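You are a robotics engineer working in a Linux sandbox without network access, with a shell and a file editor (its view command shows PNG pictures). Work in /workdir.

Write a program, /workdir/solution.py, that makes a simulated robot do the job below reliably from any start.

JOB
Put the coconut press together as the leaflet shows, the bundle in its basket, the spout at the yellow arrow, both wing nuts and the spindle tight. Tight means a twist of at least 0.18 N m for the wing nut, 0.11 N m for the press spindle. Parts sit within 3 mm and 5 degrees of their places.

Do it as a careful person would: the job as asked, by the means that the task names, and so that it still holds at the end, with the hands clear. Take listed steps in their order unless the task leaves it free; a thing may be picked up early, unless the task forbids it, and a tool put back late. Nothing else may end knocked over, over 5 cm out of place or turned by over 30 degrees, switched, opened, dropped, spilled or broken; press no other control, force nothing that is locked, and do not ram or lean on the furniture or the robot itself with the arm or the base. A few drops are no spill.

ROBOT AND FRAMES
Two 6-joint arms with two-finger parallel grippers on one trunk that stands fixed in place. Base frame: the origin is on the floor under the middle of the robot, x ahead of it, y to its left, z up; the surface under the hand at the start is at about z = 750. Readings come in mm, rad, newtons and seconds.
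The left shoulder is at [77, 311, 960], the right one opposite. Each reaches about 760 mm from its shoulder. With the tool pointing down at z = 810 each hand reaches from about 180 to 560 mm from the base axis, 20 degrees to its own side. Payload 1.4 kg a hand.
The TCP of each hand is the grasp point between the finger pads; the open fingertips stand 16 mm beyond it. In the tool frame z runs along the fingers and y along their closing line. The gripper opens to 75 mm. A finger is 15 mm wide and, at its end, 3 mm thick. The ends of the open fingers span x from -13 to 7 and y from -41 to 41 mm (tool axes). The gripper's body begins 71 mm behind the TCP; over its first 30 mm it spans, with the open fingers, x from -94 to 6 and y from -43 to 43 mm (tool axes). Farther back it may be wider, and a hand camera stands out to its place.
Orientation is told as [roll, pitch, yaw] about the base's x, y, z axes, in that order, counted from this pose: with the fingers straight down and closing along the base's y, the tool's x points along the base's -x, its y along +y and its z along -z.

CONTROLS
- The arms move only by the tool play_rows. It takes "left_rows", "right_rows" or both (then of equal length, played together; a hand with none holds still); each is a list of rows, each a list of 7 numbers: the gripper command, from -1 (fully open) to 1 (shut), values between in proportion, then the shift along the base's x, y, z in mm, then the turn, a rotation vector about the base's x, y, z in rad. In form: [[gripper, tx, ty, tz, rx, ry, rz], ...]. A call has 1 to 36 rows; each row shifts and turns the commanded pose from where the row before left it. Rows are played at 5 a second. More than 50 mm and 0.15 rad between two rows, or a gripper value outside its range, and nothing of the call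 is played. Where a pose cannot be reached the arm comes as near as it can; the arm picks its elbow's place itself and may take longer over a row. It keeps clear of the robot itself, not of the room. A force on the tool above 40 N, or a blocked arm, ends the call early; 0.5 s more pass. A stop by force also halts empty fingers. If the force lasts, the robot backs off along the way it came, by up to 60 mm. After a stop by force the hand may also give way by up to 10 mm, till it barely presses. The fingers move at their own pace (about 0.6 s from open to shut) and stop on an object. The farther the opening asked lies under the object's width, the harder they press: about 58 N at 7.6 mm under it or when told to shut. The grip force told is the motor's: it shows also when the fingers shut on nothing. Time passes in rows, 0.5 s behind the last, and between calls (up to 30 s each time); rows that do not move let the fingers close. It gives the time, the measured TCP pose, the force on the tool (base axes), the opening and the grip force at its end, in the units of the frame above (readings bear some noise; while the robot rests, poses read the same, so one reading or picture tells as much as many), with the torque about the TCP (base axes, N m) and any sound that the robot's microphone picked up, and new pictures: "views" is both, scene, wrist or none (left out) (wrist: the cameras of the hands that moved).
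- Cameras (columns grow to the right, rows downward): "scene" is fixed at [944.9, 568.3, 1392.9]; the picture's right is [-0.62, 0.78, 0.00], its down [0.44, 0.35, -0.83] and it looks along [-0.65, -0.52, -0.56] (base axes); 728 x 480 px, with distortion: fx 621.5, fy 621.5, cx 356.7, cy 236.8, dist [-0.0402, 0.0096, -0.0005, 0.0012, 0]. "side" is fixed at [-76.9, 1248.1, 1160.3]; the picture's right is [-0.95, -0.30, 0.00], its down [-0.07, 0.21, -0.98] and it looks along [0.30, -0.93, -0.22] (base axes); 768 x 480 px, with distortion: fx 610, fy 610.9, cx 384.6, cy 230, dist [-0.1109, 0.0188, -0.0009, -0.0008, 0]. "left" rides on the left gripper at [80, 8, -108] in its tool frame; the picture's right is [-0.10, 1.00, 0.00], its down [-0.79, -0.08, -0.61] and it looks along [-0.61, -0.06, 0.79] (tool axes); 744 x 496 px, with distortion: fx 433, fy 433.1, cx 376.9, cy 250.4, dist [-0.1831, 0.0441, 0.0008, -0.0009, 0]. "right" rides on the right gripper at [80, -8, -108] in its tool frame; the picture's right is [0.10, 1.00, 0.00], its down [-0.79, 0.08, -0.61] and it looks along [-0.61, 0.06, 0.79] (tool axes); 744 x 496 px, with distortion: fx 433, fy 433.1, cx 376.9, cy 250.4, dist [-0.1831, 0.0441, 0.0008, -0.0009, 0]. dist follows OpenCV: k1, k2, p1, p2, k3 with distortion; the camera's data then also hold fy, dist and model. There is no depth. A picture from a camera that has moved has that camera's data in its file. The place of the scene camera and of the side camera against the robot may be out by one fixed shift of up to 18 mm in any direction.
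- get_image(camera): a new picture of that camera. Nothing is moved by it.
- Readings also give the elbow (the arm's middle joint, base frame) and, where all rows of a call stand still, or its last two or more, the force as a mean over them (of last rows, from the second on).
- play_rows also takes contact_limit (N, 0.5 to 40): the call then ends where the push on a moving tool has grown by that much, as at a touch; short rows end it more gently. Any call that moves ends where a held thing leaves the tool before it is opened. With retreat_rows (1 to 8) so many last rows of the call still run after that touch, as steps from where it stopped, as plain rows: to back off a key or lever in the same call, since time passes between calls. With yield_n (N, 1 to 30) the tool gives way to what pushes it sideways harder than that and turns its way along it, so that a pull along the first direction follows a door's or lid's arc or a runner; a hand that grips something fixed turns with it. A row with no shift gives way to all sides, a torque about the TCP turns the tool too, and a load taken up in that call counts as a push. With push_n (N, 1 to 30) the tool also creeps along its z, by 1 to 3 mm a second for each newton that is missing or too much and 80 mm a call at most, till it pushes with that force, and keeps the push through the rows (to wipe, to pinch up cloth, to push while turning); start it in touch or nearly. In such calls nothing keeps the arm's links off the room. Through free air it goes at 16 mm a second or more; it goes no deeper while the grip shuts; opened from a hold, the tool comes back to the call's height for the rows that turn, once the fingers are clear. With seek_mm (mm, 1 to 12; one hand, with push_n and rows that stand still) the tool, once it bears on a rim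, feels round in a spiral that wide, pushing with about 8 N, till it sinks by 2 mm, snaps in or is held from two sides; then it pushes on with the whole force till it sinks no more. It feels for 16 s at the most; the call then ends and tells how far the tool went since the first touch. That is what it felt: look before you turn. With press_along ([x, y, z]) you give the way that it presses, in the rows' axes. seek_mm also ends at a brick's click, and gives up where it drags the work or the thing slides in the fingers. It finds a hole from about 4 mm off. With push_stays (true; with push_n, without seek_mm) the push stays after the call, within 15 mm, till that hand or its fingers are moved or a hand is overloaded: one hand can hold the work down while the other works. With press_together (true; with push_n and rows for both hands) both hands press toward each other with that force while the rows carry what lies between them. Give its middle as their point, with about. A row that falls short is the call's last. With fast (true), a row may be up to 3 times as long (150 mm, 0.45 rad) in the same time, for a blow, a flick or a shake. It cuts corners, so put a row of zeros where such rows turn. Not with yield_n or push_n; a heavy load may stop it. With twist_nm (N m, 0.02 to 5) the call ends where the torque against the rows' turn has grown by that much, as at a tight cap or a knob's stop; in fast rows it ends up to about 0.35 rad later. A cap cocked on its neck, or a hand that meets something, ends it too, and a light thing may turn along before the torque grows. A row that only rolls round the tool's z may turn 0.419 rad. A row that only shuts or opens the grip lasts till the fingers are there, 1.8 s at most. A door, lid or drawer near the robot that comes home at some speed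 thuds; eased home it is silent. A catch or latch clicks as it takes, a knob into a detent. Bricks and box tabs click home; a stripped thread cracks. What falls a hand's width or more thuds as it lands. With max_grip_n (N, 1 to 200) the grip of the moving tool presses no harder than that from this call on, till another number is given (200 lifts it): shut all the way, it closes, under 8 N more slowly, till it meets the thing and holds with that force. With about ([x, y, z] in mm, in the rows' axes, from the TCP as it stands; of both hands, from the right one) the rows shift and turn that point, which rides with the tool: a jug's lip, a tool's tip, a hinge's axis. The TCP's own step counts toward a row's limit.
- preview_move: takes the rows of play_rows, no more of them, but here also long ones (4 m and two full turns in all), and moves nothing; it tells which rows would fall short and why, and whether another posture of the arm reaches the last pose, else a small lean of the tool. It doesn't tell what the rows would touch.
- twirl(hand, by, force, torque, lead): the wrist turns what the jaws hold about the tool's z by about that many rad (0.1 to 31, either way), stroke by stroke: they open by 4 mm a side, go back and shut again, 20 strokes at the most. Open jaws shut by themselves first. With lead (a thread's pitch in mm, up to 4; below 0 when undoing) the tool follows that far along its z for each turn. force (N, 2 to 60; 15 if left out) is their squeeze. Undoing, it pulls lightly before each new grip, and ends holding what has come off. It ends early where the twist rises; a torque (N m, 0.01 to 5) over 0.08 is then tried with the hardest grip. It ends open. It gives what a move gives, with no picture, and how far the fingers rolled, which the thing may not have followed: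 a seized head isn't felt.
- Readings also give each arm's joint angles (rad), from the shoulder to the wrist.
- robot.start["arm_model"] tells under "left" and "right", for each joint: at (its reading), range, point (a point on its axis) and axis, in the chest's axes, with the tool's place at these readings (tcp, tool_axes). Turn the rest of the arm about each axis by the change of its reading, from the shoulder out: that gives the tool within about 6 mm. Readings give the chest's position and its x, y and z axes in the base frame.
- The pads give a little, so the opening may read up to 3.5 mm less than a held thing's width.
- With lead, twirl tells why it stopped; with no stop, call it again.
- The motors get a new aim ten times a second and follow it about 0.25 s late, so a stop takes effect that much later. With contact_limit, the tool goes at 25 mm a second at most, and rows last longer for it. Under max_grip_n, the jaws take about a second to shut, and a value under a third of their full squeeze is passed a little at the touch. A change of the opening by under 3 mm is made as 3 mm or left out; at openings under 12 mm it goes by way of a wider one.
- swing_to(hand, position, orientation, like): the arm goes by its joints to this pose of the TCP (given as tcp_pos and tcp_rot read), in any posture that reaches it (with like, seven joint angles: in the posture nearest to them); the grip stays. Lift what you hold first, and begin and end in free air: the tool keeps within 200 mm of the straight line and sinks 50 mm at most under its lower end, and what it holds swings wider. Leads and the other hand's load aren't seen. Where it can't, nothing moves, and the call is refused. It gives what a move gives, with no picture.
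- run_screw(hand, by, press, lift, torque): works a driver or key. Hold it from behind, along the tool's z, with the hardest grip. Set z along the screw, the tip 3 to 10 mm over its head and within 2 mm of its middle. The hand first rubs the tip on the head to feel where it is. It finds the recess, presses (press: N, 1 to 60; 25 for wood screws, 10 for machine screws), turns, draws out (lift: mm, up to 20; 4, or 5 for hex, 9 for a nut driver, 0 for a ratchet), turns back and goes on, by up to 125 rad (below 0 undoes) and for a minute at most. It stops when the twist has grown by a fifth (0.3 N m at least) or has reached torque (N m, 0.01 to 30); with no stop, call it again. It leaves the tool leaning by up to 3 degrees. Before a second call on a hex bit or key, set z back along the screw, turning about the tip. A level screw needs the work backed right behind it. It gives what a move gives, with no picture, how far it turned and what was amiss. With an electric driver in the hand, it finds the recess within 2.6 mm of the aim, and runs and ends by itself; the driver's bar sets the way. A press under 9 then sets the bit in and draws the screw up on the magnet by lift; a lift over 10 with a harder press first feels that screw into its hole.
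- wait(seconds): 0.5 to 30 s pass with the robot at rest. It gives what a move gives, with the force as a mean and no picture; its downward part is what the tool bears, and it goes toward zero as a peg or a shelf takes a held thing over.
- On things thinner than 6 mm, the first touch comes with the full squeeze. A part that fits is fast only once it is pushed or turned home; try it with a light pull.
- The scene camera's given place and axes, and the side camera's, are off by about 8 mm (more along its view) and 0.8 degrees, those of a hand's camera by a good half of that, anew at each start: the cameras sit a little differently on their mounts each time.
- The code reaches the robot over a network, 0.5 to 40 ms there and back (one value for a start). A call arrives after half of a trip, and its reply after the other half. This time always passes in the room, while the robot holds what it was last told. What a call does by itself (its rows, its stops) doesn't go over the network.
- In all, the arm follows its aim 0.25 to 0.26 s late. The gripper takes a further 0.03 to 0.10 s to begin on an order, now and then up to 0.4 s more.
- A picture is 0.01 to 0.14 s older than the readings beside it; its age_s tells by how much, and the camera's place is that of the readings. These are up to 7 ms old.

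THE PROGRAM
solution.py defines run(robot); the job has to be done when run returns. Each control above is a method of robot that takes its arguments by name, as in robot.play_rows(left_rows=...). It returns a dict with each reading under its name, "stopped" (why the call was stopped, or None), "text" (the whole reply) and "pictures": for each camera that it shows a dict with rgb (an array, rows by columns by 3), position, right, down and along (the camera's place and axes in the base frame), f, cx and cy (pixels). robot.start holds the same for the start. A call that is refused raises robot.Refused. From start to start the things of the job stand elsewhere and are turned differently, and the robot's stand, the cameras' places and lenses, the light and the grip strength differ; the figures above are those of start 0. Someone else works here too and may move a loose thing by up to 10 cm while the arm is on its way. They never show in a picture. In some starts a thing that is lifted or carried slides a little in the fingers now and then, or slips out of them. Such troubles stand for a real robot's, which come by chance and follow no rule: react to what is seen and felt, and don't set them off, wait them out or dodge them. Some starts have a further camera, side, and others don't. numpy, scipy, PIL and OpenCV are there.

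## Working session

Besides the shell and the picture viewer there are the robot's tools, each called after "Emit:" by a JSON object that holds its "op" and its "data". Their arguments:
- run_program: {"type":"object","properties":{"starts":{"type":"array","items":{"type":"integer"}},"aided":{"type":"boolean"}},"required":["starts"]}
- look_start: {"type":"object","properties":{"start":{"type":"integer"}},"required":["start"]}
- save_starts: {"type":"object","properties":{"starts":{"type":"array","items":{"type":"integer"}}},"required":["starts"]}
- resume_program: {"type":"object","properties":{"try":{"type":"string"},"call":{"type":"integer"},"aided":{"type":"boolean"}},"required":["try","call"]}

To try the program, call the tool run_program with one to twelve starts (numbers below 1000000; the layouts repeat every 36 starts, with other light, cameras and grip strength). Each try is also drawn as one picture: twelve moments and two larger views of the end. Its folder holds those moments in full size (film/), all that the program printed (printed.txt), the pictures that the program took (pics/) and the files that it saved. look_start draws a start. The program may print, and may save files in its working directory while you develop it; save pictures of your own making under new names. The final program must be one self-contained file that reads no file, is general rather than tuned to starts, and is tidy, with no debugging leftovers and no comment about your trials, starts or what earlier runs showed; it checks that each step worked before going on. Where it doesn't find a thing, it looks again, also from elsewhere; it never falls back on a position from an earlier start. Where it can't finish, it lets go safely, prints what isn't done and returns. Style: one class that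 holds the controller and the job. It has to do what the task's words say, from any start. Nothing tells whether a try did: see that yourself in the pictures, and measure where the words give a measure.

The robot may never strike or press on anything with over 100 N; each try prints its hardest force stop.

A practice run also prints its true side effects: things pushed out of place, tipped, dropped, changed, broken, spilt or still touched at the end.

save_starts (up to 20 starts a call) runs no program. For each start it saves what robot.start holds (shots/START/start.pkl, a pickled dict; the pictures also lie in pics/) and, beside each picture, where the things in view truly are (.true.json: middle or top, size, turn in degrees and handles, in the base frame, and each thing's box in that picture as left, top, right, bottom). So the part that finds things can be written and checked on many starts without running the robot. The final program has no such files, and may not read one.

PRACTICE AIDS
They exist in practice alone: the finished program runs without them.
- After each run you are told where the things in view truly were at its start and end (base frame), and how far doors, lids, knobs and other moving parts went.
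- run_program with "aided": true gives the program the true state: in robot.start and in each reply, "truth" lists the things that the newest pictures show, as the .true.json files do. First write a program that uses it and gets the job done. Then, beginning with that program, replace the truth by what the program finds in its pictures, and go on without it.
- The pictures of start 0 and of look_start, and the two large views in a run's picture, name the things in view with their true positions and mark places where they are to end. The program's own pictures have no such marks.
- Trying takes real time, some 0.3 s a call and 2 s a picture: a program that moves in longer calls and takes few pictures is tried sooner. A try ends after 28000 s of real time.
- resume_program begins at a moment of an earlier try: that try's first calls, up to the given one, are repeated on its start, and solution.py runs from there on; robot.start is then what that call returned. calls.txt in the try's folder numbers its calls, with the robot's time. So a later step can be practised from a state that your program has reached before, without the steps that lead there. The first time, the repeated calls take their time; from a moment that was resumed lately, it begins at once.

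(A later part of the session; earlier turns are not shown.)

Emit:
{"op": "run_program", "data": {"starts": [9,11,12,13,14,15,17,18,19,20,21,22], "aided": true}}

```text
start 9: the program ran to its end; ended at 1454 s after 851 calls; force stops 1, the hardest at 40 N; side effects: none; picture: runs/029_start9/film.png
truly, at the start (base frame, mm): press base middle [414.0, -5.0, 830.0], turned -175.0 degrees; spouted drip pan middle [519.0, 238.0, 770.0], turned -155.0 degrees; punched press basket middle [335.0, 163.0, 795.0], turned -122.0 degrees; grated coconut bundle middle [295.0, 406.0, 782.0], turned 146.0 degrees; pressing plate middle [459.0, 354.0, 783.0], turned -85.0 degrees; spacer tube middle [520.0, -266.0, 815.0], turned -98.0 degrees; spacer tube middle [511.0, -325.0, 815.0], turned -98.0 degrees; cross beam middle [267.0, -225.0, 768.0], turned -107.0 degrees; wing nut middle [455.0, -340.0, 770.0], turned 87.0 degrees; wing nut middle [302.0, -388.0, 770.0], turned -15.0 degrees; press spindle middle [552.0, -437.0, 767.0], turned 63.0 degrees; coconut press parts board middle [450.0, 271.0, 754.0], turned -85.0 degrees; coconut press parts board middle [418.0, -337.0, 769.0], turned -98.0 degrees
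truly, at the end (base frame, mm): press base middle [414.0, -5.0, 830.0], turned -175.0 degrees; spouted drip pan middle [413.0, 8.0, 777.0], turned -175.0 degrees; punched press basket middle [414.0, -6.0, 806.0], turned -113.0 degrees; grated coconut bundle middle [415.0, -6.0, 800.0], turned -1.0 degrees; pressing plate middle [413.0, -6.0, 851.0], turned -16.0 degrees; spacer tube middle [499.0, 2.0, 822.0], turned -139.0 degrees; spacer tube middle [330.0, -11.0, 822.0], turned 7.0 degrees; cross beam middle [415.0, -4.0, 891.0], turned -175.0 degrees; wing nut middle [329.0, -12.0, 909.0], turned 61.0 degrees; wing nut middle [499.0, 2.0, 909.0], turned -137.0 degrees; press spindle middle [415.0, -4.0, 919.0], turned 155.0 degrees; coconut press parts board middle [418.0, -337.0, 769.0], turned -98.0 degrees; coconut press parts board middle [450.0, 271.0, 754.0], turned -85.0 degrees
The press is together and tight.

start 11: the program ran to its end; ended at 1632 s after 984 calls; force stops 0; side effects: none; picture: runs/029_start11/film.png
truly, at the start (base frame, mm): press base middle [367.0, -18.0, 830.0], turned 77.0 degrees; spouted drip pan middle [451.0, 297.0, 770.0], turned -157.0 degrees; punched press basket middle [269.0, 271.0, 795.0], turned -77.0 degrees; grated coconut bundle middle [239.0, 412.0, 784.0], turned 161.0 degrees; pressing plate middle [393.0, 414.0, 783.0], turned -87.0 degrees; spacer tube middle [460.0, -263.0, 815.0], turned -86.0 degrees; spacer tube middle [464.0, -323.0, 815.0], turned -86.0 degrees; cross beam middle [352.0, -410.0, 770.0], turned 97.0 degrees; wing nut middle [237.0, -349.0, 770.0], turned 164.0 degrees; wing nut middle [268.0, -449.0, 770.0], turned 152.0 degrees; press spindle middle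 [518.0, -420.0, 768.0], turned -7.0 degrees; coconut press parts board middle [383.0, 332.0, 754.0], turned -87.0 degrees; coconut press parts board middle [376.0, -354.0, 769.0], turned -86.0 degrees
truly, at the end (base frame, mm): press base middle [367.0, -18.0, 830.0], turned 77.0 degrees; spouted drip pan middle [379.0, -22.0, 777.0], turned 78.0 degrees; punched press basket middle [367.0, -18.0, 806.0], turned -7.0 degrees; grated coconut bundle middle [367.0, -17.0, 800.0], turned 5.0 degrees; pressing plate middle [367.0, -17.0, 851.0], turned -136.0 degrees; spacer tube middle [386.0, 65.0, 822.0], turned -49.0 degrees; spacer tube middle [347.0, -100.0, 822.0], turned -153.0 degrees; cross beam middle [366.0, -18.0, 891.0], turned -103.0 degrees; wing nut middle [387.0, 65.0, 909.0], turned -125.0 degrees; wing nut middle [348.0, -101.0, 909.0], turned 86.0 degrees; press spindle middle [366.0, -18.0, 919.0], turned 136.0 degrees; coconut press parts board middle [377.0, -355.0, 769.0], turned -86.0 degrees; coconut press parts board middle [383.0, 332.0, 754.0], turned -87.0 degrees
The press is together and tight.

start 12: the program ran to its end; ended at 1537 s after 872 calls; force stops 0; side effects: none; picture: runs/029_start12/film.png
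truly, at the start (base frame, mm): press base middle [298.0, -60.0, 830.0], turned -136.0 degrees; spouted drip pan middle [426.0, 250.0, 770.0], turned -153.0 degrees; punched press basket middle [279.0, 206.0, 795.0], turned -83.0 degrees; grated coconut bundle middle [234.0, 367.0, 784.0], turned -89.0 degrees; pressing plate middle [361.0, 364.0, 783.0], turned -83.0 degrees; spacer tube middle [423.0, -288.0, 815.0], turned -93.0 degrees; spacer tube middle [420.0, -348.0, 815.0], turned -93.0 degrees; cross beam middle [281.0, -250.0, 770.0], turned -15.0 degrees; wing nut middle [206.0, -351.0, 770.0], turned -122.0 degrees; wing nut middle [232.0, -506.0, 766.0], turned 76.0 degrees; press spindle middle [411.0, -385.0, 769.0], turned -91.0 degrees; coconut press parts board middle [329.0, -367.0, 769.0], turned -93.0 degrees; coconut press parts board middle [356.0, 280.0, 754.0], turned -83.0 degrees; coconut press leaflet middle [644.0, -126.0, 883.0], turned -97.0 degrees
truly, at the end (base frame, mm): press base middle [298.0, -60.0, 830.0], turned -136.0 degrees; spouted drip pan middle [289.0, -51.0, 777.0], turned -136.0 degrees; punched press basket middle [298.0, -60.0, 806.0], turned -157.0 degrees; grated coconut bundle middle [298.0, -60.0, 800.0], turned -108.0 degrees; pressing plate middle [299.0, -60.0, 851.0], turned -163.0 degrees; spacer tube middle [359.0, -1.0, 822.0], turned -135.0 degrees; spacer tube middle [237.0, -119.0, 822.0], turned 30.0 degrees; cross beam middle [298.0, -60.0, 891.0], turned 44.0 degrees; wing nut middle [236.0, -119.0, 909.0], turned 54.0 degrees; wing nut middle [359.0, -1.0, 909.0], turned 174.0 degrees; press spindle middle [298.0, -60.0, 919.0], turned 74.0 degrees; coconut press parts board middle [329.0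, -367.0, 769.0], turned -93.0 degrees; coconut press parts board middle [356.0, 281.0, 754.0], turned -83.0 degrees
The press is together and tight.

start 13: the program ran to its end; ended at 1589 s after 955 calls; force stops 0; side effects: none; picture: runs/029_start13/film.png
truly, at the start (base frame, mm): press base middle [441.0, 58.0, 830.0], turned -37.0 degrees; spouted drip pan middle [436.0, 320.0, 770.0], turned -159.0 degrees; punched press basket middle [222.0, 237.0, 793.0], turned -164.0 degrees; grated coconut bundle middle [234.0, 434.0, 784.0], turned -171.0 degrees; pressing plate middle [384.0, 440.0, 783.0], turned -89.0 degrees; spacer tube middle [470.0, -167.0, 815.0], turned -95.0 degrees; spacer tube middle [465.0, -226.0, 815.0], turned -95.0 degrees; cross beam middle [358.0, -242.0, 770.0], turned -95.0 degrees; wing nut middle [247.0, -196.0, 770.0], turned -47.0 degrees; wing nut middle [268.0, -353.0, 770.0], turned 29.0 degrees; press spindle middle [525.0, -383.0, 766.0], turned -155.0 degrees; coconut press parts board middle [373.0, -243.0, 769.0], turned -95.0 degrees; coconut press parts board middle [370.0, 357.0, 754.0], turned -89.0 degrees; coconut press leaflet middle [697.0, 0.0, 883.0], turned -86.0 degrees
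truly, at the end (base frame, mm): press base middle [441.0, 58.0, 830.0], turned -37.0 degrees; spouted drip pan middle [433.0, 49.0, 777.0], turned -36.0 degrees; punched press basket middle [441.0, 59.0, 806.0], turned -31.0 degrees; grated coconut bundle middle [442.0, 57.0, 800.0], turned -116.0 degrees; pressing plate middle [441.0, 58.0, 851.0], turned -23.0 degrees; spacer tube middle [374.0, 109.0, 822.0], turned -2.0 degrees; spacer tube middle [510.0, 7.0, 822.0], turned 2.0 degrees; cross beam middle [441.0, 58.0, 891.0], turned -37.0 degrees; wing nut middle [373.0, 109.0, 909.0], turned -32.0 degrees; wing nut middle [509.0, 7.0, 909.0], turned 148.0 degrees; press spindle middle [441.0, 58.0, 919.0], turned 113.0 degrees; coconut press parts board middle [370.0, 357.0, 754.0], turned -89.0 degrees; coconut press parts board middle [373.0, -243.0, 769.0], turned -95.0 degrees
The press is together and tight.

start 14: the program ran to its end; ended at 1362 s after 794 calls; force stops 0; side effects: none; picture: runs/029_start14/film.png
truly, at the start (base frame, mm): press base middle [358.0, 46.0, 830.0], turned -36.0 degrees; spouted drip pan middle [436.0, 305.0, 770.0], turned -17.0 degrees; punched press basket middle [239.0, 259.0, 795.0], turned -89.0 degrees; grated coconut bundle middle [276.0, 480.0, 784.0], turned 121.0 degrees; pressing plate middle [405.0, 474.0, 783.0], turned 100.0 degrees; spacer tube middle [456.0, -197.0, 815.0], turned -87.0 degrees; spacer tube middle [459.0, -256.0, 815.0], turned -87.0 degrees; cross beam middle [356.0, -287.0, 770.0], turned -87.0 degrees; wing nut middle [414.0, -309.0, 770.0], turned -21.0 degrees; wing nut middle [258.0, -395.0, 770.0], turned 88.0 degrees; press spindle middle [517.0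, -373.0, 768.0], turned -14.0 degrees; coconut press parts board middle [371.0, -286.0, 769.0], turned -87.0 degrees; coconut press parts board middle [363.0, 346.0, 754.0], turned -90.0 degrees; coconut press leaflet middle [695.0, 35.0, 883.0], turned -92.0 degrees
truly, at the end (base frame, mm): press base middle [358.0, 46.0, 830.0], turned -36.0 degrees; spouted drip pan middle [351.0, 35.0, 777.0], turned -36.0 degrees; punched press basket middle [358.0, 45.0, 806.0], turned -129.0 degrees; grated coconut bundle middle [357.0, 46.0, 800.0], turned -87.0 degrees; pressing plate middle [358.0, 46.0, 851.0], turned -84.0 degrees; spacer tube middle [427.0, -4.0, 822.0], turned -78.0 degrees; spacer tube middle [290.0, 97.0, 822.0], turned -111.0 degrees; cross beam middle [359.0, 46.0, 891.0], turned -37.0 degrees; wing nut middle [427.0, -4.0, 909.0], turned -126.0 degrees; wing nut middle [290.0, 97.0, 909.0], turned -117.0 degrees; press spindle middle [359.0, 46.0, 919.0], turned 114.0 degrees; coconut press parts board middle [363.0, 346.0, 754.0], turned -90.0 degrees; coconut press parts board middle [371.0, -286.0, 769.0], turned -87.0 degrees
The press is together and tight.

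start 15: the program ran to its end; ended at 1538 s after 895 calls; force stops 0; side effects: none; picture: runs/029_start15/film.png
truly, at the start (base frame, mm): press base middle [444.0, 123.0, 830.0], turned -5.0 degrees; spouted drip pan middle [572.0, 325.0, 770.0], turned -164.0 degrees; punched press basket middle [389.0, 376.0, 795.0], turned 54.0 degrees; grated coconut bundle middle [387.0, 524.0, 781.0], turned -122.0 degrees; pressing plate middle [530.0, 448.0, 783.0], turned -94.0 degrees; spacer tube middle [541.0, -80.0, 815.0], turned -92.0 degrees; spacer tube middle [538.0, -140.0, 815.0], turned -92.0 degrees; cross beam middle [432.0, -161.0, 770.0], turned -92.0 degrees; wing nut middle [313.0, -126.0, 770.0], turned 75.0 degrees; wing nut middle [377.0, -159.0, 770.0], turned 51.0 degrees; press spindle middle [554.0, -290.0, 768.0], turned 9.0 degrees; coconut press parts board middle [509.0, 367.0, 754.0], turned -94.0 degrees; coconut press parts board middle [447.0, -161.0, 769.0], turned -92.0 degrees
truly, at the end (base frame, mm): press base middle [444.0, 123.0, 830.0], turned -5.0 degrees; spouted drip pan middle [444.0, 111.0, 777.0], turned -5.0 degrees; punched press basket middle [445.0, 123.0, 806.0], turned -13.0 degrees; grated coconut bundle middle [444.0, 122.0, 800.0], turned -162.0 degrees; pressing plate middle [444.0, 122.0, 851.0], turned -154.0 degrees; spacer tube middle [529.0, 115.0, 822.0], turned -101.0 degrees; spacer tube middle [360.0, 131.0, 822.0], turned -16.0 degrees; cross beam middle [445.0, 123.0, 891.0], turned -6.0 degrees; wing nut middle [360.0, 131.0, 909.0], turned 125.0 degrees; wing nut middle [529.0, 115.0, 909.0], turned 30.0 degrees; press spindle middle [445.0, 123.0, 919.0], turned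 144.0 degrees; coconut press parts board middle [509.0, 367.0, 754.0], turned -94.0 degrees; coconut press parts board middle [447.0, -161.0, 769.0], turned -92.0 degrees
The press is together and tight.

start 17: the program ran to its end; ended at 1326 s after 769 calls; force stops 0; side effects: none; picture: runs/029_start17/film.png
truly, at the start (base frame, mm): press base middle [326.0, 103.0, 830.0], turned -74.0 degrees; spouted drip pan middle [515.0, 291.0, 770.0], turned 180.0 degrees; punched press basket middle [236.0, 320.0, 795.0], turned -107.0 degrees; grated coconut bundle middle [275.0, 493.0, 784.0], turned -156.0 degrees; pressing plate middle [431.0, 465.0, 783.0], turned -84.0 degrees; spacer tube middle [476.0, -106.0, 815.0], turned -94.0 degrees; spacer tube middle [472.0, -166.0, 815.0], turned -94.0 degrees; cross beam middle [407.0, -281.0, 770.0], turned 85.0 degrees; wing nut middle [328.0, -179.0, 770.0], turned 60.0 degrees; wing nut middle [297.0, -275.0, 770.0], turned 26.0 degrees; press spindle middle [529.0, -213.0, 767.0], turned -85.0 degrees; coconut press parts board middle [380.0, -184.0, 769.0], turned -94.0 degrees; coconut press parts board middle [375.0, 387.0, 754.0], turned -90.0 degrees; coconut press leaflet middle [702.0, 84.0, 883.0], turned -90.0 degrees
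truly, at the end (base frame, mm): press base middle [326.0, 103.0, 830.0], turned -74.0 degrees; spouted drip pan middle [313.0, 100.0, 777.0], turned -73.0 degrees; punched press basket middle [326.0, 105.0, 806.0], turned -107.0 degrees; grated coconut bundle middle [326.0, 103.0, 800.0], turned -103.0 degrees; pressing plate middle [325.0, 104.0, 851.0], turned -127.0 degrees; spacer tube middle [350.0, 22.0, 822.0], turned -33.0 degrees; spacer tube middle [302.0, 184.0, 822.0], turned -105.0 degrees; cross beam middle [325.0, 103.0, 891.0], turned 106.0 degrees; wing nut middle [350.0, 22.0, 909.0], turned 145.0 degrees; wing nut middle [302.0, 185.0, 909.0], turned -151.0 degrees; press spindle middle [325.0, 103.0, 919.0], turned 76.0 degrees; coconut press parts board middle [375.0, 387.0, 754.0], turned -90.0 degrees; coconut press parts board middle [380.0, -184.0, 769.0], turned -94.0 degrees
The press is together and tight.

start 18: the program ran to its end; ended at 1531 s after 928 calls; force stops 0; side effects: none; picture: runs/029_start18/film.png
truly, at the start (base frame, mm): press base middle [465.0, 44.0, 830.0], turned 0.0 degrees; spouted drip pan middle [587.0, 244.0, 770.0], turned 0.0 degrees; punched press basket middle [368.0, 271.0, 795.0], turned 66.0 degrees; grated coconut bundle middle [320.0, 441.0, 781.0], turned 27.0 degrees; pressing plate middle [505.0, 456.0, 783.0], turned -96.0 degrees; spacer tube middle [582.0, -221.0, 815.0], turned -94.0 degrees; spacer tube middle [577.0, -281.0, 815.0], turned -94.0 degrees; cross beam middle [441.0, -230.0, 770.0], turned 176.0 degrees; wing nut middle [372.0, -174.0, 770.0], turned 23.0 degrees; wing nut middle [412.0, -362.0, 770.0], turned -132.0 degrees; press spindle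 middle [501.0, -395.0, 769.0], turned 72.0 degrees; coconut press parts board middle [482.0, 376.0, 754.0], turned -96.0 degrees; coconut press parts board middle [486.0, -299.0, 769.0], turned -94.0 degrees
truly, at the end (base frame, mm): press base middle [465.0, 44.0, 830.0], turned 0.0 degrees; spouted drip pan middle [465.0, 32.0, 777.0], turned 0.0 degrees; punched press basket middle [465.0, 44.0, 806.0], turned 157.0 degrees; grated coconut bundle middle [466.0, 43.0, 800.0], turned 165.0 degrees; pressing plate middle [466.0, 43.0, 851.0], turned -99.0 degrees; spacer tube middle [381.0, 44.0, 822.0], turned -135.0 degrees; spacer tube middle [550.0, 44.0, 822.0], turned -14.0 degrees; cross beam middle [466.0, 44.0, 891.0], turned -180.0 degrees; wing nut middle [380.0, 44.0, 909.0], turned 68.0 degrees; wing nut middle [550.0, 44.0, 909.0], turned -80.0 degrees; press spindle middle [466.0, 44.0, 919.0], turned 151.0 degrees; coconut press parts board middle [482.0, 376.0, 754.0], turned -96.0 degrees; coconut press parts board middle [486.0, -299.0, 769.0], turned -94.0 degrees
The press is together and tight.

start 19: the program ran to its end; ended at 1675 s after 982 calls; force stops 0; side effects: none; picture: runs/029_start19/film.png
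truly, at the start (base frame, mm): press base middle [541.0, -59.0, 830.0], turned -176.0 degrees; spouted drip pan middle [551.0, 248.0, 770.0], turned -154.0 degrees; punched press basket middle [356.0, 127.0, 793.0], turned -15.0 degrees; grated coconut bundle middle [365.0, 297.0, 784.0], turned -30.0 degrees; pressing plate middle [489.0, 362.0, 783.0], turned -84.0 degrees; spacer tube middle [577.0, -283.0, 815.0], turned -101.0 degrees; spacer tube middle [566.0, -342.0, 815.0], turned -101.0 degrees; cross beam middle [480.0, -494.0, 769.0], turned -178.0 degrees; wing nut middle [348.0, -255.0, 770.0], turned -8.0 degrees; wing nut middle [354.0, -392.0, 770.0], turned 101.0 degrees; press spindle middle [451.0, -390.0, 769.0], turned -19.0 degrees; coconut press parts board middle [473.0, -349.0, 769.0], turned -101.0 degrees; coconut press parts board middle [482.0, 279.0, 754.0], turned -84.0 degrees
truly, at the end (base frame, mm): press base middle [509.0, -67.0, 830.0], turned -169.0 degrees; spouted drip pan middle [506.0, -56.0, 777.0], turned -172.0 degrees; punched press basket middle [500.0, -68.0, 809.0], turned 55.0 degrees; grated coconut bundle middle [491.0, -68.0, 800.0], turned -18.0 degrees; pressing plate middle [489.0, 363.0, 783.0], turned -84.0 degrees; spacer tube middle [577.0, -283.0, 815.0], turned -101.0 degrees; spacer tube middle [566.0, -342.0, 815.0], turned -101.0 degrees; cross beam middle [480.0, -494.0, 769.0], turned -178.0 degrees; wing nut middle [348.0, -255.0, 770.0], turned -8.0 degrees; wing nut middle [354.0, -392.0, 770.0], turned 101.0 degrees; press spindle middle [451.0, -390.0, 769.0], turned -19.0 degrees; coconut press parts board middle [473.0, -349.0, 769.0], turned -101.0 degrees; coconut press parts board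 middle [482.0, 279.0, 754.0], turned -84.0 degrees
Stopped because the bundle is nowhere to be seen.
Not done: bundle, plate, first tube, second tube, beam, first nut, second nut, spindle.

start 20: the program ran to its end; ended at 1284 s after 748 calls; force stops 1, the hardest at 51 N; side effects: none; picture: runs/029_start20/film.png
truly, at the start (base frame, mm): press base middle [475.0, 87.0, 830.0], turned -90.0 degrees; spouted drip pan middle [530.0, 292.0, 770.0], turned -88.0 degrees; punched press basket middle [285.0, 355.0, 795.0], turned -115.0 degrees; grated coconut bundle middle [324.0, 507.0, 784.0], turned 13.0 degrees; pressing plate middle [464.0, 523.0, 783.0], turned 20.0 degrees; spacer tube middle [521.0, -148.0, 815.0], turned -92.0 degrees; spacer tube middle [518.0, -208.0, 815.0], turned -92.0 degrees; cross beam middle [419.0, -155.0, 770.0], turned -87.0 degrees; wing nut middle [255.0, -137.0, 760.0], turned -105.0 degrees; wing nut middle [353.0, -306.0, 770.0], turned -135.0 degrees; press spindle middle [597.0, -263.0, 761.0], turned -176.0 degrees; coconut press parts board middle [425.0, 403.0, 754.0], turned -87.0 degrees; coconut press parts board middle [428.0, -229.0, 769.0], turned -92.0 degrees
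truly, at the end (base frame, mm): press base middle [493.0, 18.0, 830.0], turned -102.0 degrees; spouted drip pan middle [482.0, 21.0, 777.0], turned -104.0 degrees; punched press basket middle [495.0, 18.0, 806.0], turned -104.0 degrees; grated coconut bundle middle [496.0, 17.0, 800.0], turned 71.0 degrees; pressing plate middle [494.0, 18.0, 851.0], turned 45.0 degrees; spacer tube middle [512.0, 101.0, 822.0], turned -80.0 degrees; spacer tube middle [476.0, -65.0, 822.0], turned -62.0 degrees; cross beam middle [493.0, 18.0, 891.0], turned -102.0 degrees; wing nut middle [494.0, -4.0, 841.0], turned 10.0 degrees; wing nut middle [475.0, -65.0, 909.0], turned -132.0 degrees; press spindle middle [598.0, -263.0, 761.0], turned -175.0 degrees; coconut press parts board middle [425.0, 403.0, 754.0], turned -87.0 degrees; coconut press parts board middle [427.0, -231.0, 769.0], turned -92.0 degrees
Stopped because the second nut is nowhere to be seen.
Not done: second nut, spindle.

start 21: the program ran to its end; ended at 1620 s after 1046 calls; force stops 0; side effects: none; picture: runs/029_start21/film.png
truly, at the start (base frame, mm): press base middle [477.0, 37.0, 830.0], turned -11.0 degrees; spouted drip pan middle [541.0, 225.0, 770.0], turned -101.0 degrees; punched press basket middle [360.0, 208.0, 793.0], turned 73.0 degrees; grated coconut bundle middle [350.0, 380.0, 784.0], turned -133.0 degrees; pressing plate middle [575.0, 477.0, 782.0], turned -35.0 degrees; spacer tube middle [555.0, -190.0, 815.0], turned -90.0 degrees; spacer tube middle [554.0, -250.0, 815.0], turned -90.0 degrees; cross beam middle [509.0, -212.0, 770.0], turned 92.0 degrees; wing nut middle [350.0, -256.0, 770.0], turned -29.0 degrees; wing nut middle [354.0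, -400.0, 770.0], turned -82.0 degrees; press spindle middle [599.0, -345.0, 769.0], turned -7.0 degrees; coconut press parts board middle [490.0, 335.0, 754.0], turned -93.0 degrees; coconut press parts board middle [464.0, -275.0, 769.0], turned -90.0 degrees
truly, at the end (base frame, mm): press base middle [480.0, 80.0, 830.0], turned -39.0 degrees; spouted drip pan middle [472.0, 71.0, 777.0], turned -39.0 degrees; punched press basket middle [480.0, 81.0, 806.0], turned 160.0 degrees; grated coconut bundle middle [479.0, 77.0, 800.0], turned 148.0 degrees; pressing plate middle [481.0, 80.0, 851.0], turned -127.0 degrees; spacer tube middle [546.0, 26.0, 822.0], turned -59.0 degrees; spacer tube middle [415.0, 134.0, 822.0], turned -43.0 degrees; cross beam middle [480.0, 79.0, 891.0], turned -39.0 degrees; wing nut middle [546.0, 26.0, 909.0], turned -122.0 degrees; wing nut middle [471.0, -262.0, 770.0], turned -71.0 degrees; press spindle middle [598.0, -345.0, 769.0], turned -7.0 degrees; coconut press parts board middle [491.0, 337.0, 754.0], turned -93.0 degrees; coconut press parts board middle [464.0, -275.0, 769.0], turned -90.0 degrees
Stopped because the base is nowhere to be seen.
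Not done: first nut, second nut, spindle.

start 22: the program ran to its end; ended at 1538 s after 898 calls; force stops 0; side effects: none; picture: runs/029_start22/film.png
truly, at the start (base frame, mm): press base middle [474.0, -164.0, 830.0], turned 11.0 degrees; spouted drip pan middle [578.0, 60.0, 770.0], turned -73.0 degrees; punched press basket middle [391.0, 101.0, 795.0], turned -101.0 degrees; grated coconut bundle middle [366.0, 285.0, 784.0], turned 170.0 degrees; pressing plate middle [595.0, 243.0, 783.0], turned -8.0 degrees; spacer tube middle [556.0, -350.0, 815.0], turned -88.0 degrees; spacer tube middle [558.0, -410.0, 815.0], turned -88.0 degrees; cross beam middle [488.0, -447.0, 770.0], turned -90.0 degrees; wing nut middle [362.0, -360.0, 770.0], turned -178.0 degrees; wing nut middle [413.0, -462.0, 770.0], turned -89.0 degrees; press spindle middle [650.0, -467.0, 764.0], turned -130.0 degrees; coconut press parts board middle [469.0, -438.0, 769.0], turned -88.0 degrees; coconut press parts board middle [486.0, 148.0, 754.0], turned -101.0 degrees
truly, at the end (base frame, mm): press base middle [475.0, -165.0, 830.0], turned 12.0 degrees; spouted drip pan middle [478.0, -177.0, 777.0], turned 12.0 degrees; punched press basket middle [475.0, -165.0, 806.0], turned -138.0 degrees; grated coconut bundle middle [474.0, -167.0, 800.0], turned 78.0 degrees; pressing plate middle [475.0, -166.0, 851.0], turned -85.0 degrees; spacer tube middle [558.0, -147.0, 822.0], turned -15.0 degrees; spacer tube middle [392.0, -182.0, 822.0], turned -127.0 degrees; cross beam middle [475.0, -164.0, 891.0], turned 11.0 degrees; wing nut middle [558.0, -148.0, 909.0], turned -71.0 degrees; wing nut middle [392.0, -182.0, 909.0], turned -98.0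 degrees; press spindle middle [475.0, -164.0, 919.0], turned 41.0 degrees; coconut press parts board middle [469.0, -438.0, 769.0], turned -88.0 degrees; coconut press parts board middle [486.0, 148.0, 754.0], turned -101.0 degrees
The press is together and tight.
```

```bash
cd /workdir; W=200 tools/lg 029_start19 0 260 | grep -v "travel\|scan" | head -70
```

```text
  28   83.4   NEW l first board True m0.89 w242 t0.00 [5.6 0.9 -3.1 -2.5 1.3 -0.3] -> [496.6 288.4 750. ] y10.0 l0.0
  28   83.4   NEW r base True m0.82 w338 t0.55 [0.4 2.2 -1.0 0.3 0.6 -0.0] -> [543.5 -64.2 750. ] y-176.2 l0.0
  28   83.4   NEW r second board True m0.82 w219 t0.00 [0.1 1.0 -0.5 -0.1 0.1 0.1] -> [ 473.4 -354.5  750. ] y168.7 l0.0
  28   83.4   NEW r first tube True m0.91 w68 t0.00 [5.0 -0.5 -2.1 -0.0 1.0 0.0] -> [ 573.  -349.5  752.4] y-78.4 l0.5
  28   83.4   NEW l basket True m0.85 w300 t0.00 [-3.0 3.9 1.3 5.0 -2.7 -0.0] -> [359.6 128.  757. ] y-121.8 l5.7
  28   83.4   NEW r second tube True m0.88 w56 t0.00 [3.9 1.0 -1.1 -0.1 0.3 0.0] -> [ 584.9 -289.1  753.6] y83.9 l0.9
  28   83.4   NEW r first nut True m0.82 w57 t0.62 [0.5 0.1 2.2 -0.7 0.2 2.7] -> [ 354.2 -398.9  757.3] y-78.8 l0.8
  28   83.4   NEW l plate True m0.65 w161 t0.00 [1.9 1.1 3.0 1.4 0.6 0.0] -> [492.1 361.9 758.2] y16.2 l1.4
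  28   83.4   NEW l pan True m0.79 w254 t0.55 [6.7 1.8 -0.9 -0.1 -2.1 0.5] -> [561.3 234.  755. ] y-153.3 l2.2
  28   83.4   NEW r beam True m0.68 w166 t0.52 [4.3 1.1 5.2 9.1 -1.6 0.5] -> [ 478.7 -499.4  758.8] y-178.0 l9.4
  28   83.4   NEW r second nut True m0.80 w54 t0.55 [-1.9 0.6 -0.4 -0.5 2.5 -0.2] -> [ 347.  -259.2  755.6] y172.1 l3.5
  28   83.4   NEW r spindle True m0.63 w118 t0.77 [1.8 -0.2 4.6 1.3 4.7 -0.2] -> [ 462.  -360.3  767.1] y-19.7 l85.7
  28   83.4   NEW l bundle True m0.78 w102 t0.84 [-3.9 0.7 -7.1 1.3 2.1 0.0] -> [365.  296.8 755.5] y63.6 l2.7
  28   83.4   NEW r socket True m0.82 w28 t0.00 [4.4 -6.0 1.2 0.1 -0.1 -0.0] -> [ 542.8 -440.9  758. ] y-177.1 l0.0
  28   83.4 survey => [] cpu53.5
  28   83.4 ===== pan
  28   83.4 plan_grip base => right m0.97 tcp[ 87.   0. 115.] z[ 0.21  0.01 -0.98] x[-0.98 -0.06 -0.21] stopNone cpu0.1
  33   93.3 take right base => (True, 'F[ 0.9 -0.3  1.9] M[-0.05 -0.08 -0.04] o9.6', '[-0.8 -0.1 -0.5 -0.2 -0.0 0.4]') cpu0.4
  43  114.5 plan_grip pan => left m0.25 tcp[ 30. -55.  24.] z[ 0.22 -0.14 -0.97] x[-0.54 -0.84 -0.  ] stopNone cpu0.4
  49  123.3 take left pan => (True, 'F[-3.4 -0.5  0.8] M[-0.04 -0.13  0.  ] o3.1', '[-0.0 2.8 1.6 -0.5 -0.1 -0.2]') cpu0.4
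  51  125.2 check_load left => lean 2.2 o3.1 cpu0.3
  53  129.1 check_load left => lean 0.8 o3.1 cpu0.1
  56  133.2 hover left => [0.8 -3.0 38.3 ] y91.1 l1.1 cpu3.5
  57  138.1 set_in left pan => ('HELD', '[3.9 -6.5 38.4 ] y91.2 l2.0') cpu3.5
  59  143.1 check_load left => lean 0.6 o3.1 cpu3.7
  64  152.7 put_down left => None cpu4.4
  67  158.5 plan_grip pan => left m0.15 tcp[60. 18. 24.] z[ 0.03  0.24 -0.97] x[-0.99  0.11 -0.  ] stop[554. 225. 758.] cpu0.9
  73  167.8 take left pan => (True, 'F[-0.8 -0.9  1.7] M[ 0.19 -0.08  0.02] o3.6', '[-0.4 -1.4 1.4 0.3 -0.1 0.0]') cpu0.5
  75  169.7 check_load left => lean 1.4 o3.6 cpu3.2
  77  178.2 check_load left => lean 1.8 o3.6 cpu0.1
  82  184.2 put_down left => None cpu0.4
  84  186.2 plan_grip pan => left m0.16 tcp[ 17. -60.  24.] z[ 0.14 -0.31 -0.94] x[-0.95  0.21 -0.22] stopNone cpu0.1
  90  197.3 take left pan => (True, 'F[-2.1 -0.2 -0.3] M[0.   0.   0.03] o3.6', '[-1.8 0.8 0.0 -0.2 -0.4 -0.0]') cpu0.4
  92  199.3 check_load left => lean 0.7 o3.6 cpu3.4
  94  206.5 check_load left => lean 1.9 o3.6 cpu3.8
 145  295.1 hover left => [-7.2 3.6 29.2] y0.0 l1.5 cpu16.4
 146  297.0 lower left => 16.0 F[ 1.3  0.3 -0.8] M[ 0.05  0.15 -0.03] o3.6 rel[-10.2 5.9 21.0] y0.5 l2.4 cpu0.0
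 149  302.1 set_in left pan => ('HELD', '[-3.4 6.0 33.7] y0.1 l1.7') cpu19.8
 151  302.1 hover left => [-2.5 6.9 32.9] y79.1 l1.7 cpu3.1
 152  306.8 set_in left pan => ('HELD', '[-0.9 6.4 35.8] y78.9 l1.3') cpu3.1
 154  311.0 check_load left => lean 0.5 o3.6 cpu3.3
 159  320.2 put_down left => None cpu4.0
 162  327.4 plan_grip pan => left m0.26 tcp[60. 18. 24.] z[ 0.13  0.18 -0.97] x[-0.87  0.5  -0.02] stop[560. 241. 758.] cpu0.7
 168  336.4 take left pan => (True, 'F[ 0.2 -0.5  0.5] M[-0.02 -0.2   0.03] o3.1', '[-1.3 -2.1 1.1 0.3 -0.5 -0.1]') cpu0.3
 170  338.3 check_load left => lean 1.8 o3.1 cpu0.2
 172  341.7 check_load left => lean 1.7 o3.1 cpu0.1
 177  347.5 put_down left => None cpu0.4
 179  349.9 plan_grip pan => left m0.12 tcp[ 30. -55.  24.] z[ 0.1  -0.23 -0.97] x[-0.9  -0.43  0.01] stopNone cpu0.1
 185  360.8 take left pan => (True, 'F[-2.  -1.3  1.2] M[ 0.01 -0.13 -0.03] o3.4', '[1.6 2.0 1.8 -0.5 0.0 0.1]') cpu0.4
 187  362.7 check_load left => lean 1.5 o3.4 cpu0.2
 189  367.1 check_load left => lean 0.9 o3.4 cpu0.2
 192  371.4 hover left => [-1.2 -2.4 38.5 -0] y-170.3 l1.3 cpu3.7
 193  376.4 set_in left pan => ('HELD', '[-0.1 -5.4 41.2 0] y-170.1 l2.0') cpu3.7
 195  380.4 check_load left => lean 1.9 o3.4 cpu0.1
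 200  386.2 put_down left => None cpu0.7
 203  393.0 plan_grip pan => left m0.08 tcp[-15.  60.  24.] z[ 0.08 -0.23 -0.97] x[-0.95 -0.32 -0.01] stop[489. 233. 758.] cpu0.7
 209  402.8 take left pan => (True, 'F[-2.7 -0.5  0.1] M[-0.03 -0.1  -0.01] o2.9', '[1.4 2.2 2.2 -0.8 -0.2 0.2]') cpu0.4
 211  404.9 check_load left => lean 1.6 o2.9 cpu0.2
 213  407.6 check_load left => lean 0.7 o2.9 cpu3.6
 218  417.0 put_down left => None cpu3.9
 220  419.6 plan_grip pan => left m0.09 tcp[ 58. -23.  21.] z[ 0.27  0.73 -0.62] x[-0.48 -0.46 -0.75] stopNone cpu0.1
 226  429.3 take left pan => (True, 'F[ 0.  -0.5  2. ] M[0.02 0.14 0.03] o3.6', '[2.5 0.4 0.9 -0.1 0.0 0.1]') cpu0.5
 228  431.2 check_load left => lean 2.0 o3.6 cpu3.7
 231  445.3 check_load left => lean 2.5 o3.6 cpu0.2
```

```bash
cd /workdir; awk '$1>=49 && $1<=57' runs/029_start19/log.txt | grep -v "  miss" | cut -c1-170 | head -40; tools/vw 029_start19 43 51 55 56
```

```text
  49  123.3 take left pan => (True, 'F[-3.4 -0.5  0.8] M[-0.04 -0.13  0.  ] o3.1', '[-0.0 2.8 1.6 -0.5 -0.1 -0.2]') cpu0.4
  51  125.2  see l pan True m0.63 w262 t0.13 [0.0 0.0 -0.0 0.1 -0.0 2.8] -> [565.7 234.4 790.8] y-148.5 l2.2
  51  125.2 check_load left => lean 2.2 o3.1 cpu0.3
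  52  129.1 travel l [482. -15. 815.]  err [-2.0 3.2 -0.3 0.6 0.6 0.5] cpu0.3
  53  129.1  see l pan True m0.67 w262 t0.13 [0.3 -0.0 -0.2 0.1 -0.3 0.5] -> [518.6 -65.1 789.9] y-172.0 l0.8
  53  129.1 check_load left => lean 0.8 o3.1 cpu0.1
  54  133.2 travel r [ 504. -170.  847.]  err [1.0 0.1 -0.3 0.1 -0.1 -0.1] cpu0.1
  55  133.2  see l base True m0.77 w306 t0.19 [-0.3 0.5 1.3 -0.5 0.1 -0.1] -> [520.1 -68.9 750. ] y-173.0 l0.0
  55  133.2  see l pan True m0.66 w261 t0.14 [-0.1 0.0 -0.0 0.0 0.1 -0.2] -> [518.9 -65.9 788.9] y-172.1 l1.1
  56  133.2  see r base True m0.67 w314 t0.00 [-1.6 0.8 0.3 0.1 0.1 0.3] -> [520.  -68.7 750. ] y-172.9 l0.0
  56  133.2  see r pan True m0.72 w295 t0.40 [-0.0 0.4 -1.0 0.0 0.0 -0.3] -> [518.8 -65.8 788.3] y-81.8 l1.1
  56  133.2 hover left => [0.8 -3.0 38.3 ] y91.1 l1.1 cpu3.5
  57  138.1 set_in left pan => ('HELD', '[3.9 -6.5 38.4 ] y91.2 l2.0') cpu3.5
```

View /workdir/tmp/a.png

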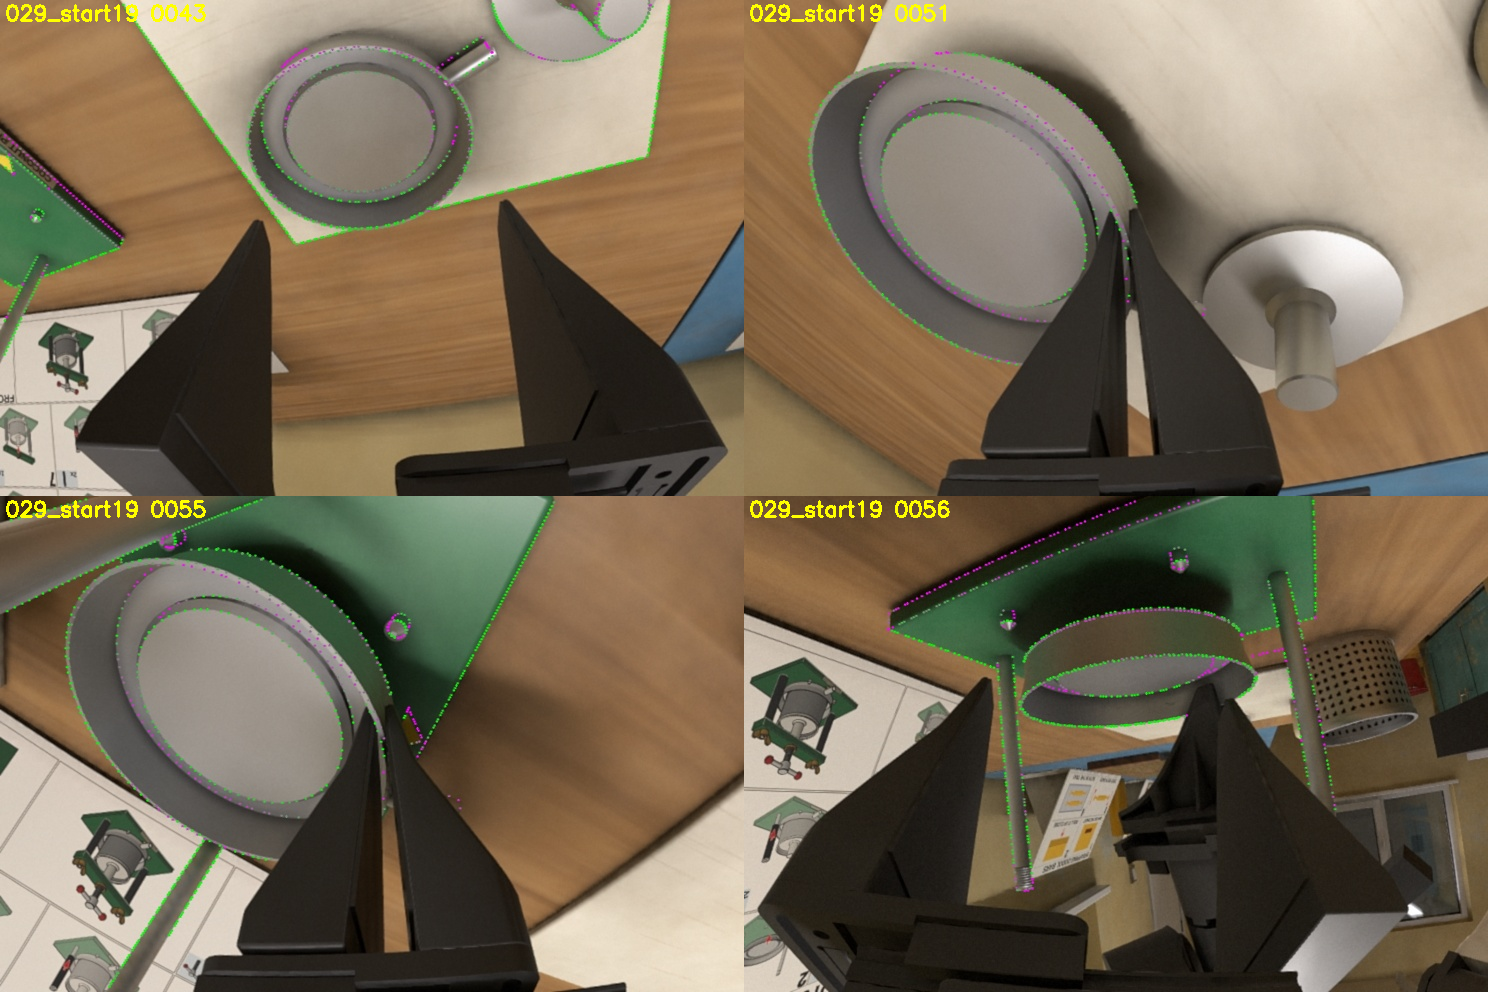

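```bash
cd /workdir; cat src/b_edges.py
```

```text
# ---------------------------------------------------------------- matching edges in pictures

def ramp(value, low, high):
    return np.clip((value - low) / (high - low), 0, 1)


def paint_share(paint, rgb):
    """How much (0 to 1) the colours look like a paint."""
    r, g, b = np.moveaxis(np.log(rgb + 8), -1, 0)
    if paint == 'green':
        return ramp(g - r, .03, .22)
    if paint == 'brass':
        return ramp(g - b - 1.3 * np.abs(r - g), .15, .42)
    if paint == 'red':
        return ramp(r - g - 1.2 * np.abs(g - b), .12, .45)
    if paint == 'black':
        return ramp(-np.maximum(r, g), -5., -4.55) * ramp(-np.abs(r - g), -.36, -.22)
    if paint == 'pale':
        return ramp(-np.abs(r - g), -.175, -.1) * ramp(g, 4.2, 4.7)
    return np.ones(r.shape)


def prepare(picture, arm):
    """A picture of a hand's camera with its lens and its colour gradients."""
    rgb = cv2.GaussianBlur(np.asarray(picture['rgb'], np.float32), (0, 0), .7)
    return Record(picture=picture, arm=arm, rgb=rgb, lens=lens_of(picture), size=np.array(rgb.shape[1::-1]),
                  dx=cv2.Sobel(rgb, -1, 1, 0, scale=1 / 8), dy=cv2.Sobel(rgb, -1, 0, 1, scale=1 / 8))


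def in_picture(view, pixels, margin=3):
    return ((pixels > margin) & (pixels < view.size - 1 - margin)).all(-1)


def project_edges(view, camera, T, points, tangents):
    """Pixels and normals of edge points, and how far they move along these per step of their pose T."""
    world = carry(T, points)
    local = carry(inverse(camera), world)
    pixels = to_pixels(view.lens, local)
    rates = (to_pixels(view.lens, local[:, None] + .05 * camera[:3, :3]) - pixels[:, None]) / .05
    heading = np.einsum('ni,nij->nj', tangents @ T[:3, :3].T, rates)
    normals = unit(heading[:, ::-1] * [1, -1])
    pull = np.einsum('nij,nj->ni', rates, normals)
    return Record(world=world, tangents=tangents, pixels=pixels, normals=normals, length=norm(heading, axis=1),
                  rates=np.hstack([pull, np.cross(world - T[:3, 3], pull)]))


def subset(record, chosen):
    return Record(**{name: value[chosen] for name, value in vars(record).items()})


def edge_candidates(view, edges, reach):
    """For each edge point, the offsets along its normal at which the picture has a fitting edge, and their worth."""
    steps = np.arange(-reach - 2, reach + 3)
    spots = edges.pixels[:, None] + steps[:, None] * edges.normals[:, None]
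    aside = 1.5 * edges.normals[:, None, ::-1] * [1, -1]
    dx, dy = ((sample(d, spots) + sample(d, spots + aside) + sample(d, spots - aside)) / 3 for d in (view.dx, view.dy))
    nx, ny = edges.normals.T[:, :, None, None]
    rgb = sample(view.rgb, spots)
    rise = dx * nx + dy * ny
    size, skew = (norm(d - .55 * d.mean(-1, keepdims=True), axis=-1) for d in (rise, dx * ny - dy * nx))
    clean = np.maximum(size - skew, 0)
    worth = clean ** 2 / (clean ** 2 + (1.2 + rgb.mean(-1) / 70) ** 2)
    for paint in set(edges.paint) - {'steel'}:
        rows = edges.paint == paint
        if paint in ('shade', 'black'):
            worth[rows] *= np.where(rise[rows].sum(-1) > 0, 1, .1)
        if paint != 'shade':
            share = paint_share(paint, rgb[rows])
            inside = np.maximum(np.roll(share, 2, 1), np.roll(share, 3, 1))
            outside = np.minimum(np.roll(share, -2, 1), np.roll(share, -3, 1))
            worth[rows] *= (.15 + .85 * inside) * (1 - (.3 if paint == 'black' else .7) * outside)
    left, middle, right = size[:, 1:-3], size[:, 2:-2], size[:, 3:-1]
    worth = worth[:, 2:-2] * ((middle > left) & (middle >= right))
    worth *= np.minimum(1, 1.6 * middle / (cv2.dilate(size, np.ones((1, 9)))[:, 2:-2] + 1e-6))
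    offsets = steps[2:-2] + np.clip((right - left) / np.maximum(4 * middle - 2 * left - 2 * right, 1e-6), -.5, .5)
    best = np.argsort(-worth, axis=1)[:, :3 + reach // 6]
    return np.take_along_axis(offsets, best, 1), np.take_along_axis(worth, best, 1)


DICE = np.random.default_rng(0).normal(size=(1200, 7)) * (np.arange(1200) > 0)[:, None]


def match_edges(view, edges, spread, mean=np.zeros(6), reach=None):
    """The step of a pose (a priori mean, with covariance spread) that lays its edges on those of the picture.

    A seventh unknown lets outlines look a little fatter or thinner than they are."""
    values, vectors = np.linalg.eigh(spread)
    root = vectors * np.sqrt(np.maximum(values, 1e-12))
    rates = np.hstack([edges.rates @ root, .2 * edges.outline[:, None]])
    shift = edges.rates @ mean
    blur = np.percentile(norm(rates, axis=1), 80)
    start = np.r_[np.linalg.solve(root, -mean), 0]
    wide = reach is None
    offsets, worth = edge_candidates(view, edges, int(np.clip(3 * blur + 3, 4, 60)) if wide else reach)
    offsets = offsets - shift[:, None]
    weight = edges.weight * min(1, 60 / edges.weight.sum())

    def nearest(guesses, width):
        miss = offsets - (guesses @ rates.T)[..., None]
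        vote = worth * np.exp(-.5 * np.minimum((miss / width) ** 2, 50))
        pick = vote.argmax(-1)[..., None]
        return np.take_along_axis(miss, pick, -1)[..., 0], np.take_along_axis(vote, pick, -1)[..., 0]

    def refine(guesses, first_width):
        for width in np.r_[first_width, np.geomspace(first_width, .8, 8)]:
            miss, vote = nearest(guesses, width)
            pull = vote * weight * edges.trust / (.55 * width) ** 2
            normal = np.swapaxes(pull[..., None] * rates, 1, 2) @ rates + np.eye(7)
            guesses = guesses + np.linalg.solve(normal, ((pull * miss) @ rates - guesses)[..., None])[..., 0]
        best = np.argmax(nearest(guesses, 1.2)[1] @ weight - .12 * (guesses ** 2).sum(1))
        return guesses[best], normal[best]

    guess, scatter = start, 1.2 * np.eye(7)
    for _ in range(2 if wide and blur > .8 else 0):
        width = max(1.5, .2 * np.percentile(norm(rates @ scatter, axis=1), 80))
        throws = guess + DICE @ scatter.T
        grid = np.arange(-64, 65)
        table = (worth[..., None] * np.exp(-.5 * np.minimum(((offsets[..., None] - grid) / width) ** 2, 50))).max(1)
        cells = np.clip(np.round(throws @ rates.T), -64, 64).astype(int) + 64
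        merit = table[np.arange(len(table)), cells] @ weight - .12 * (throws ** 2).sum(1)
        guess, normal = refine(np.vstack([guess, throws[np.argsort(-merit)[:14]]]), width)
        scatter = np.linalg.cholesky(np.linalg.inv(.5 * np.eye(7) + normal / 200))
    guess = refine(guess[None], 1.5)[0]
    miss, vote = (a[0] for a in nearest(guess[None], 1.))
    step = mean + root @ guess[:6]
    full = np.hstack([edges.rates, rates[:, 6:]])
    pull = vote * weight * edges.trust / .45 ** 2
    normal = full.T @ (pull[:, None] * full)
    vector = full.T @ (pull * (miss + full @ np.r_[step, guess[6]]))
    fat = normal[:6, 6] / (normal[6, 6] + 1)
    return Record(step=step, match=vote @ weight / weight.sum(), votes=vote, misses=miss,
                  surprise=norm(guess), information=normal[:6, :6] - np.outer(fat, normal[6, :6]),
                  vector=vector[:6] - fat * vector[6])


def visible_edges(view, camera, T, body, others=(), most=400):
    """The edge points of a body that the camera should see; the normals of outline points point outward."""
    eye = camera[:3, 3]
    scale = norm(carry(T, body.middle) - eye) / view.lens[0]
    pieces = [contour(solid, carry(inverse(T), eye), max(3.5 * scale, 1.2)) for solid in body.solids]
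    points, tangents = (np.concatenate(part) for part in zip(*pieces))
    edges = project_edges(view, camera, T, points, tangents)
    counts = [len(piece[0]) for piece in pieces]
    for name in ('paint', 'rounding', 'telltale'):
        setattr(edges, name, np.repeat([getattr(solid, name, False) for solid in body.solids], counts))
    share = np.cumsum(np.minimum(edges.length * scale, 1))
    edges = subset(edges, in_picture(view, edges.pixels) & (np.diff(np.floor(share), prepend=-1) > 0))
    away = norm(edges.world - eye, axis=1)
    aside = edges.rates[:, :3] / np.maximum(norm(edges.rates[:, :3], axis=1, keepdims=True) ** 2, 1e-9)
    rays = unit(np.vstack([edges.world + k * aside for k in (0, 1, -1)]) - eye)
    ranges, paints = (a.reshape(3, -1) for a in cast([(T, body), *others], eye, rays))
    behind = ranges - away
    edges.outline = (behind[1:].max(0) > 4 + 6 * scale) * 1.
    side = np.where(behind[1] >= behind[2], 1., -1.)
    own = paints == edges.paint
    side = np.where((edges.outline == 0) & (own[1] != own[2]), np.where(own[2], 1., -1.), side)
    shaded = np.zeros(paints.shape, bool)
    if 'green' in edges.paint:
        above = carry(inverse(T), eye + np.minimum(ranges, 1e4).reshape(-1, 1) * rays + .1 * Z)
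        clear = np.min([distance(solid, above) for solid in body.solids if solid.paint == 'green'], 0)
        shaded = (paints == 'green') & (clear.reshape(3, -1) < .05)
        side = np.where((edges.outline == 0) & own[1] & own[2] & (shaded[1] != shaded[2]), 2. * shaded[2] - 1, side)
    edges.normals, edges.rates = edges.normals * side[:, None], edges.rates * side[:, None]
    inset = edges.outline * edges.rounding * (np.abs(unit(aside) @ T[:3, :3]).sum(1) - 1)
    edges.pixels = edges.pixels - (inset * norm(edges.rates[:, :3], axis=1))[:, None] * edges.normals
    distinct = np.where(side > 0, paints[1], paints[2]) != edges.paint
    wall = np.where(side > 0, shaded[2], shaded[1]) & (edges.paint == 'green')
    glare = (edges.paint == 'brass') & (rays[:len(away), 2] < -.93)
    edges.paint = np.where(wall, 'shade', np.where(distinct & ~glare, edges.paint, 'steel'))
    edges.trust = np.where(wall, .15, np.where(edges.outline > 0, 1., .4))
    edges.weight = np.select([wall, distinct, edges.outline > 0], [.4, 1., .7], body.creases)
    seen = np.flatnonzero((behind[0] > -.6) & (behind[1:].min(0) > -4 - 6 * scale) & (edges.weight > 0))
    return subset(edges, seen[np.unique(np.linspace(0, len(seen) - 1, min(most, len(seen))).astype(int))])


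def fit_shape(view, camera, T, body, spread, others=()):
    """The pose near T at which a body's edges lie on those of the picture; None if too little of it is in view.

    Its margin is positive if enough edges of every direction have been found."""
    found, reach, fit = T, None, None
    for _ in range(4):
        edges = visible_edges(view, camera, found, body, others)
        if len(edges.weight) < 25:
            return None
        fit = match_edges(view, edges, spread, step_between(found, T), reach)
        fit.vector = fit.vector + fit.information @ step_between(T, found)
        fit.T, fit.edges = nudged(found, fit.step), edges
        moved = np.abs(edges.rates @ fit.step).max()
        if moved < 1.5:
            break
        found, reach = fit.T, None if moved > 8 else 4
    fit.telltale = fit.votes[edges.telltale].sum() / (edges.telltale.sum() + 3)
    fit.shown = min(1., edges.weight.sum() / 50)
    facing = edges.weight * (about_z(circle(12)[:6])[:, :2, 0] @ edges.normals.T) ** 4
    weakest = np.min((facing @ fit.votes + 3 * fit.match) / (facing.sum(1) + 3))
    fit.margin = min(fit.match, 2 * weakest) - body.match - .25 * (1 - fit.shown)
    return fit
```

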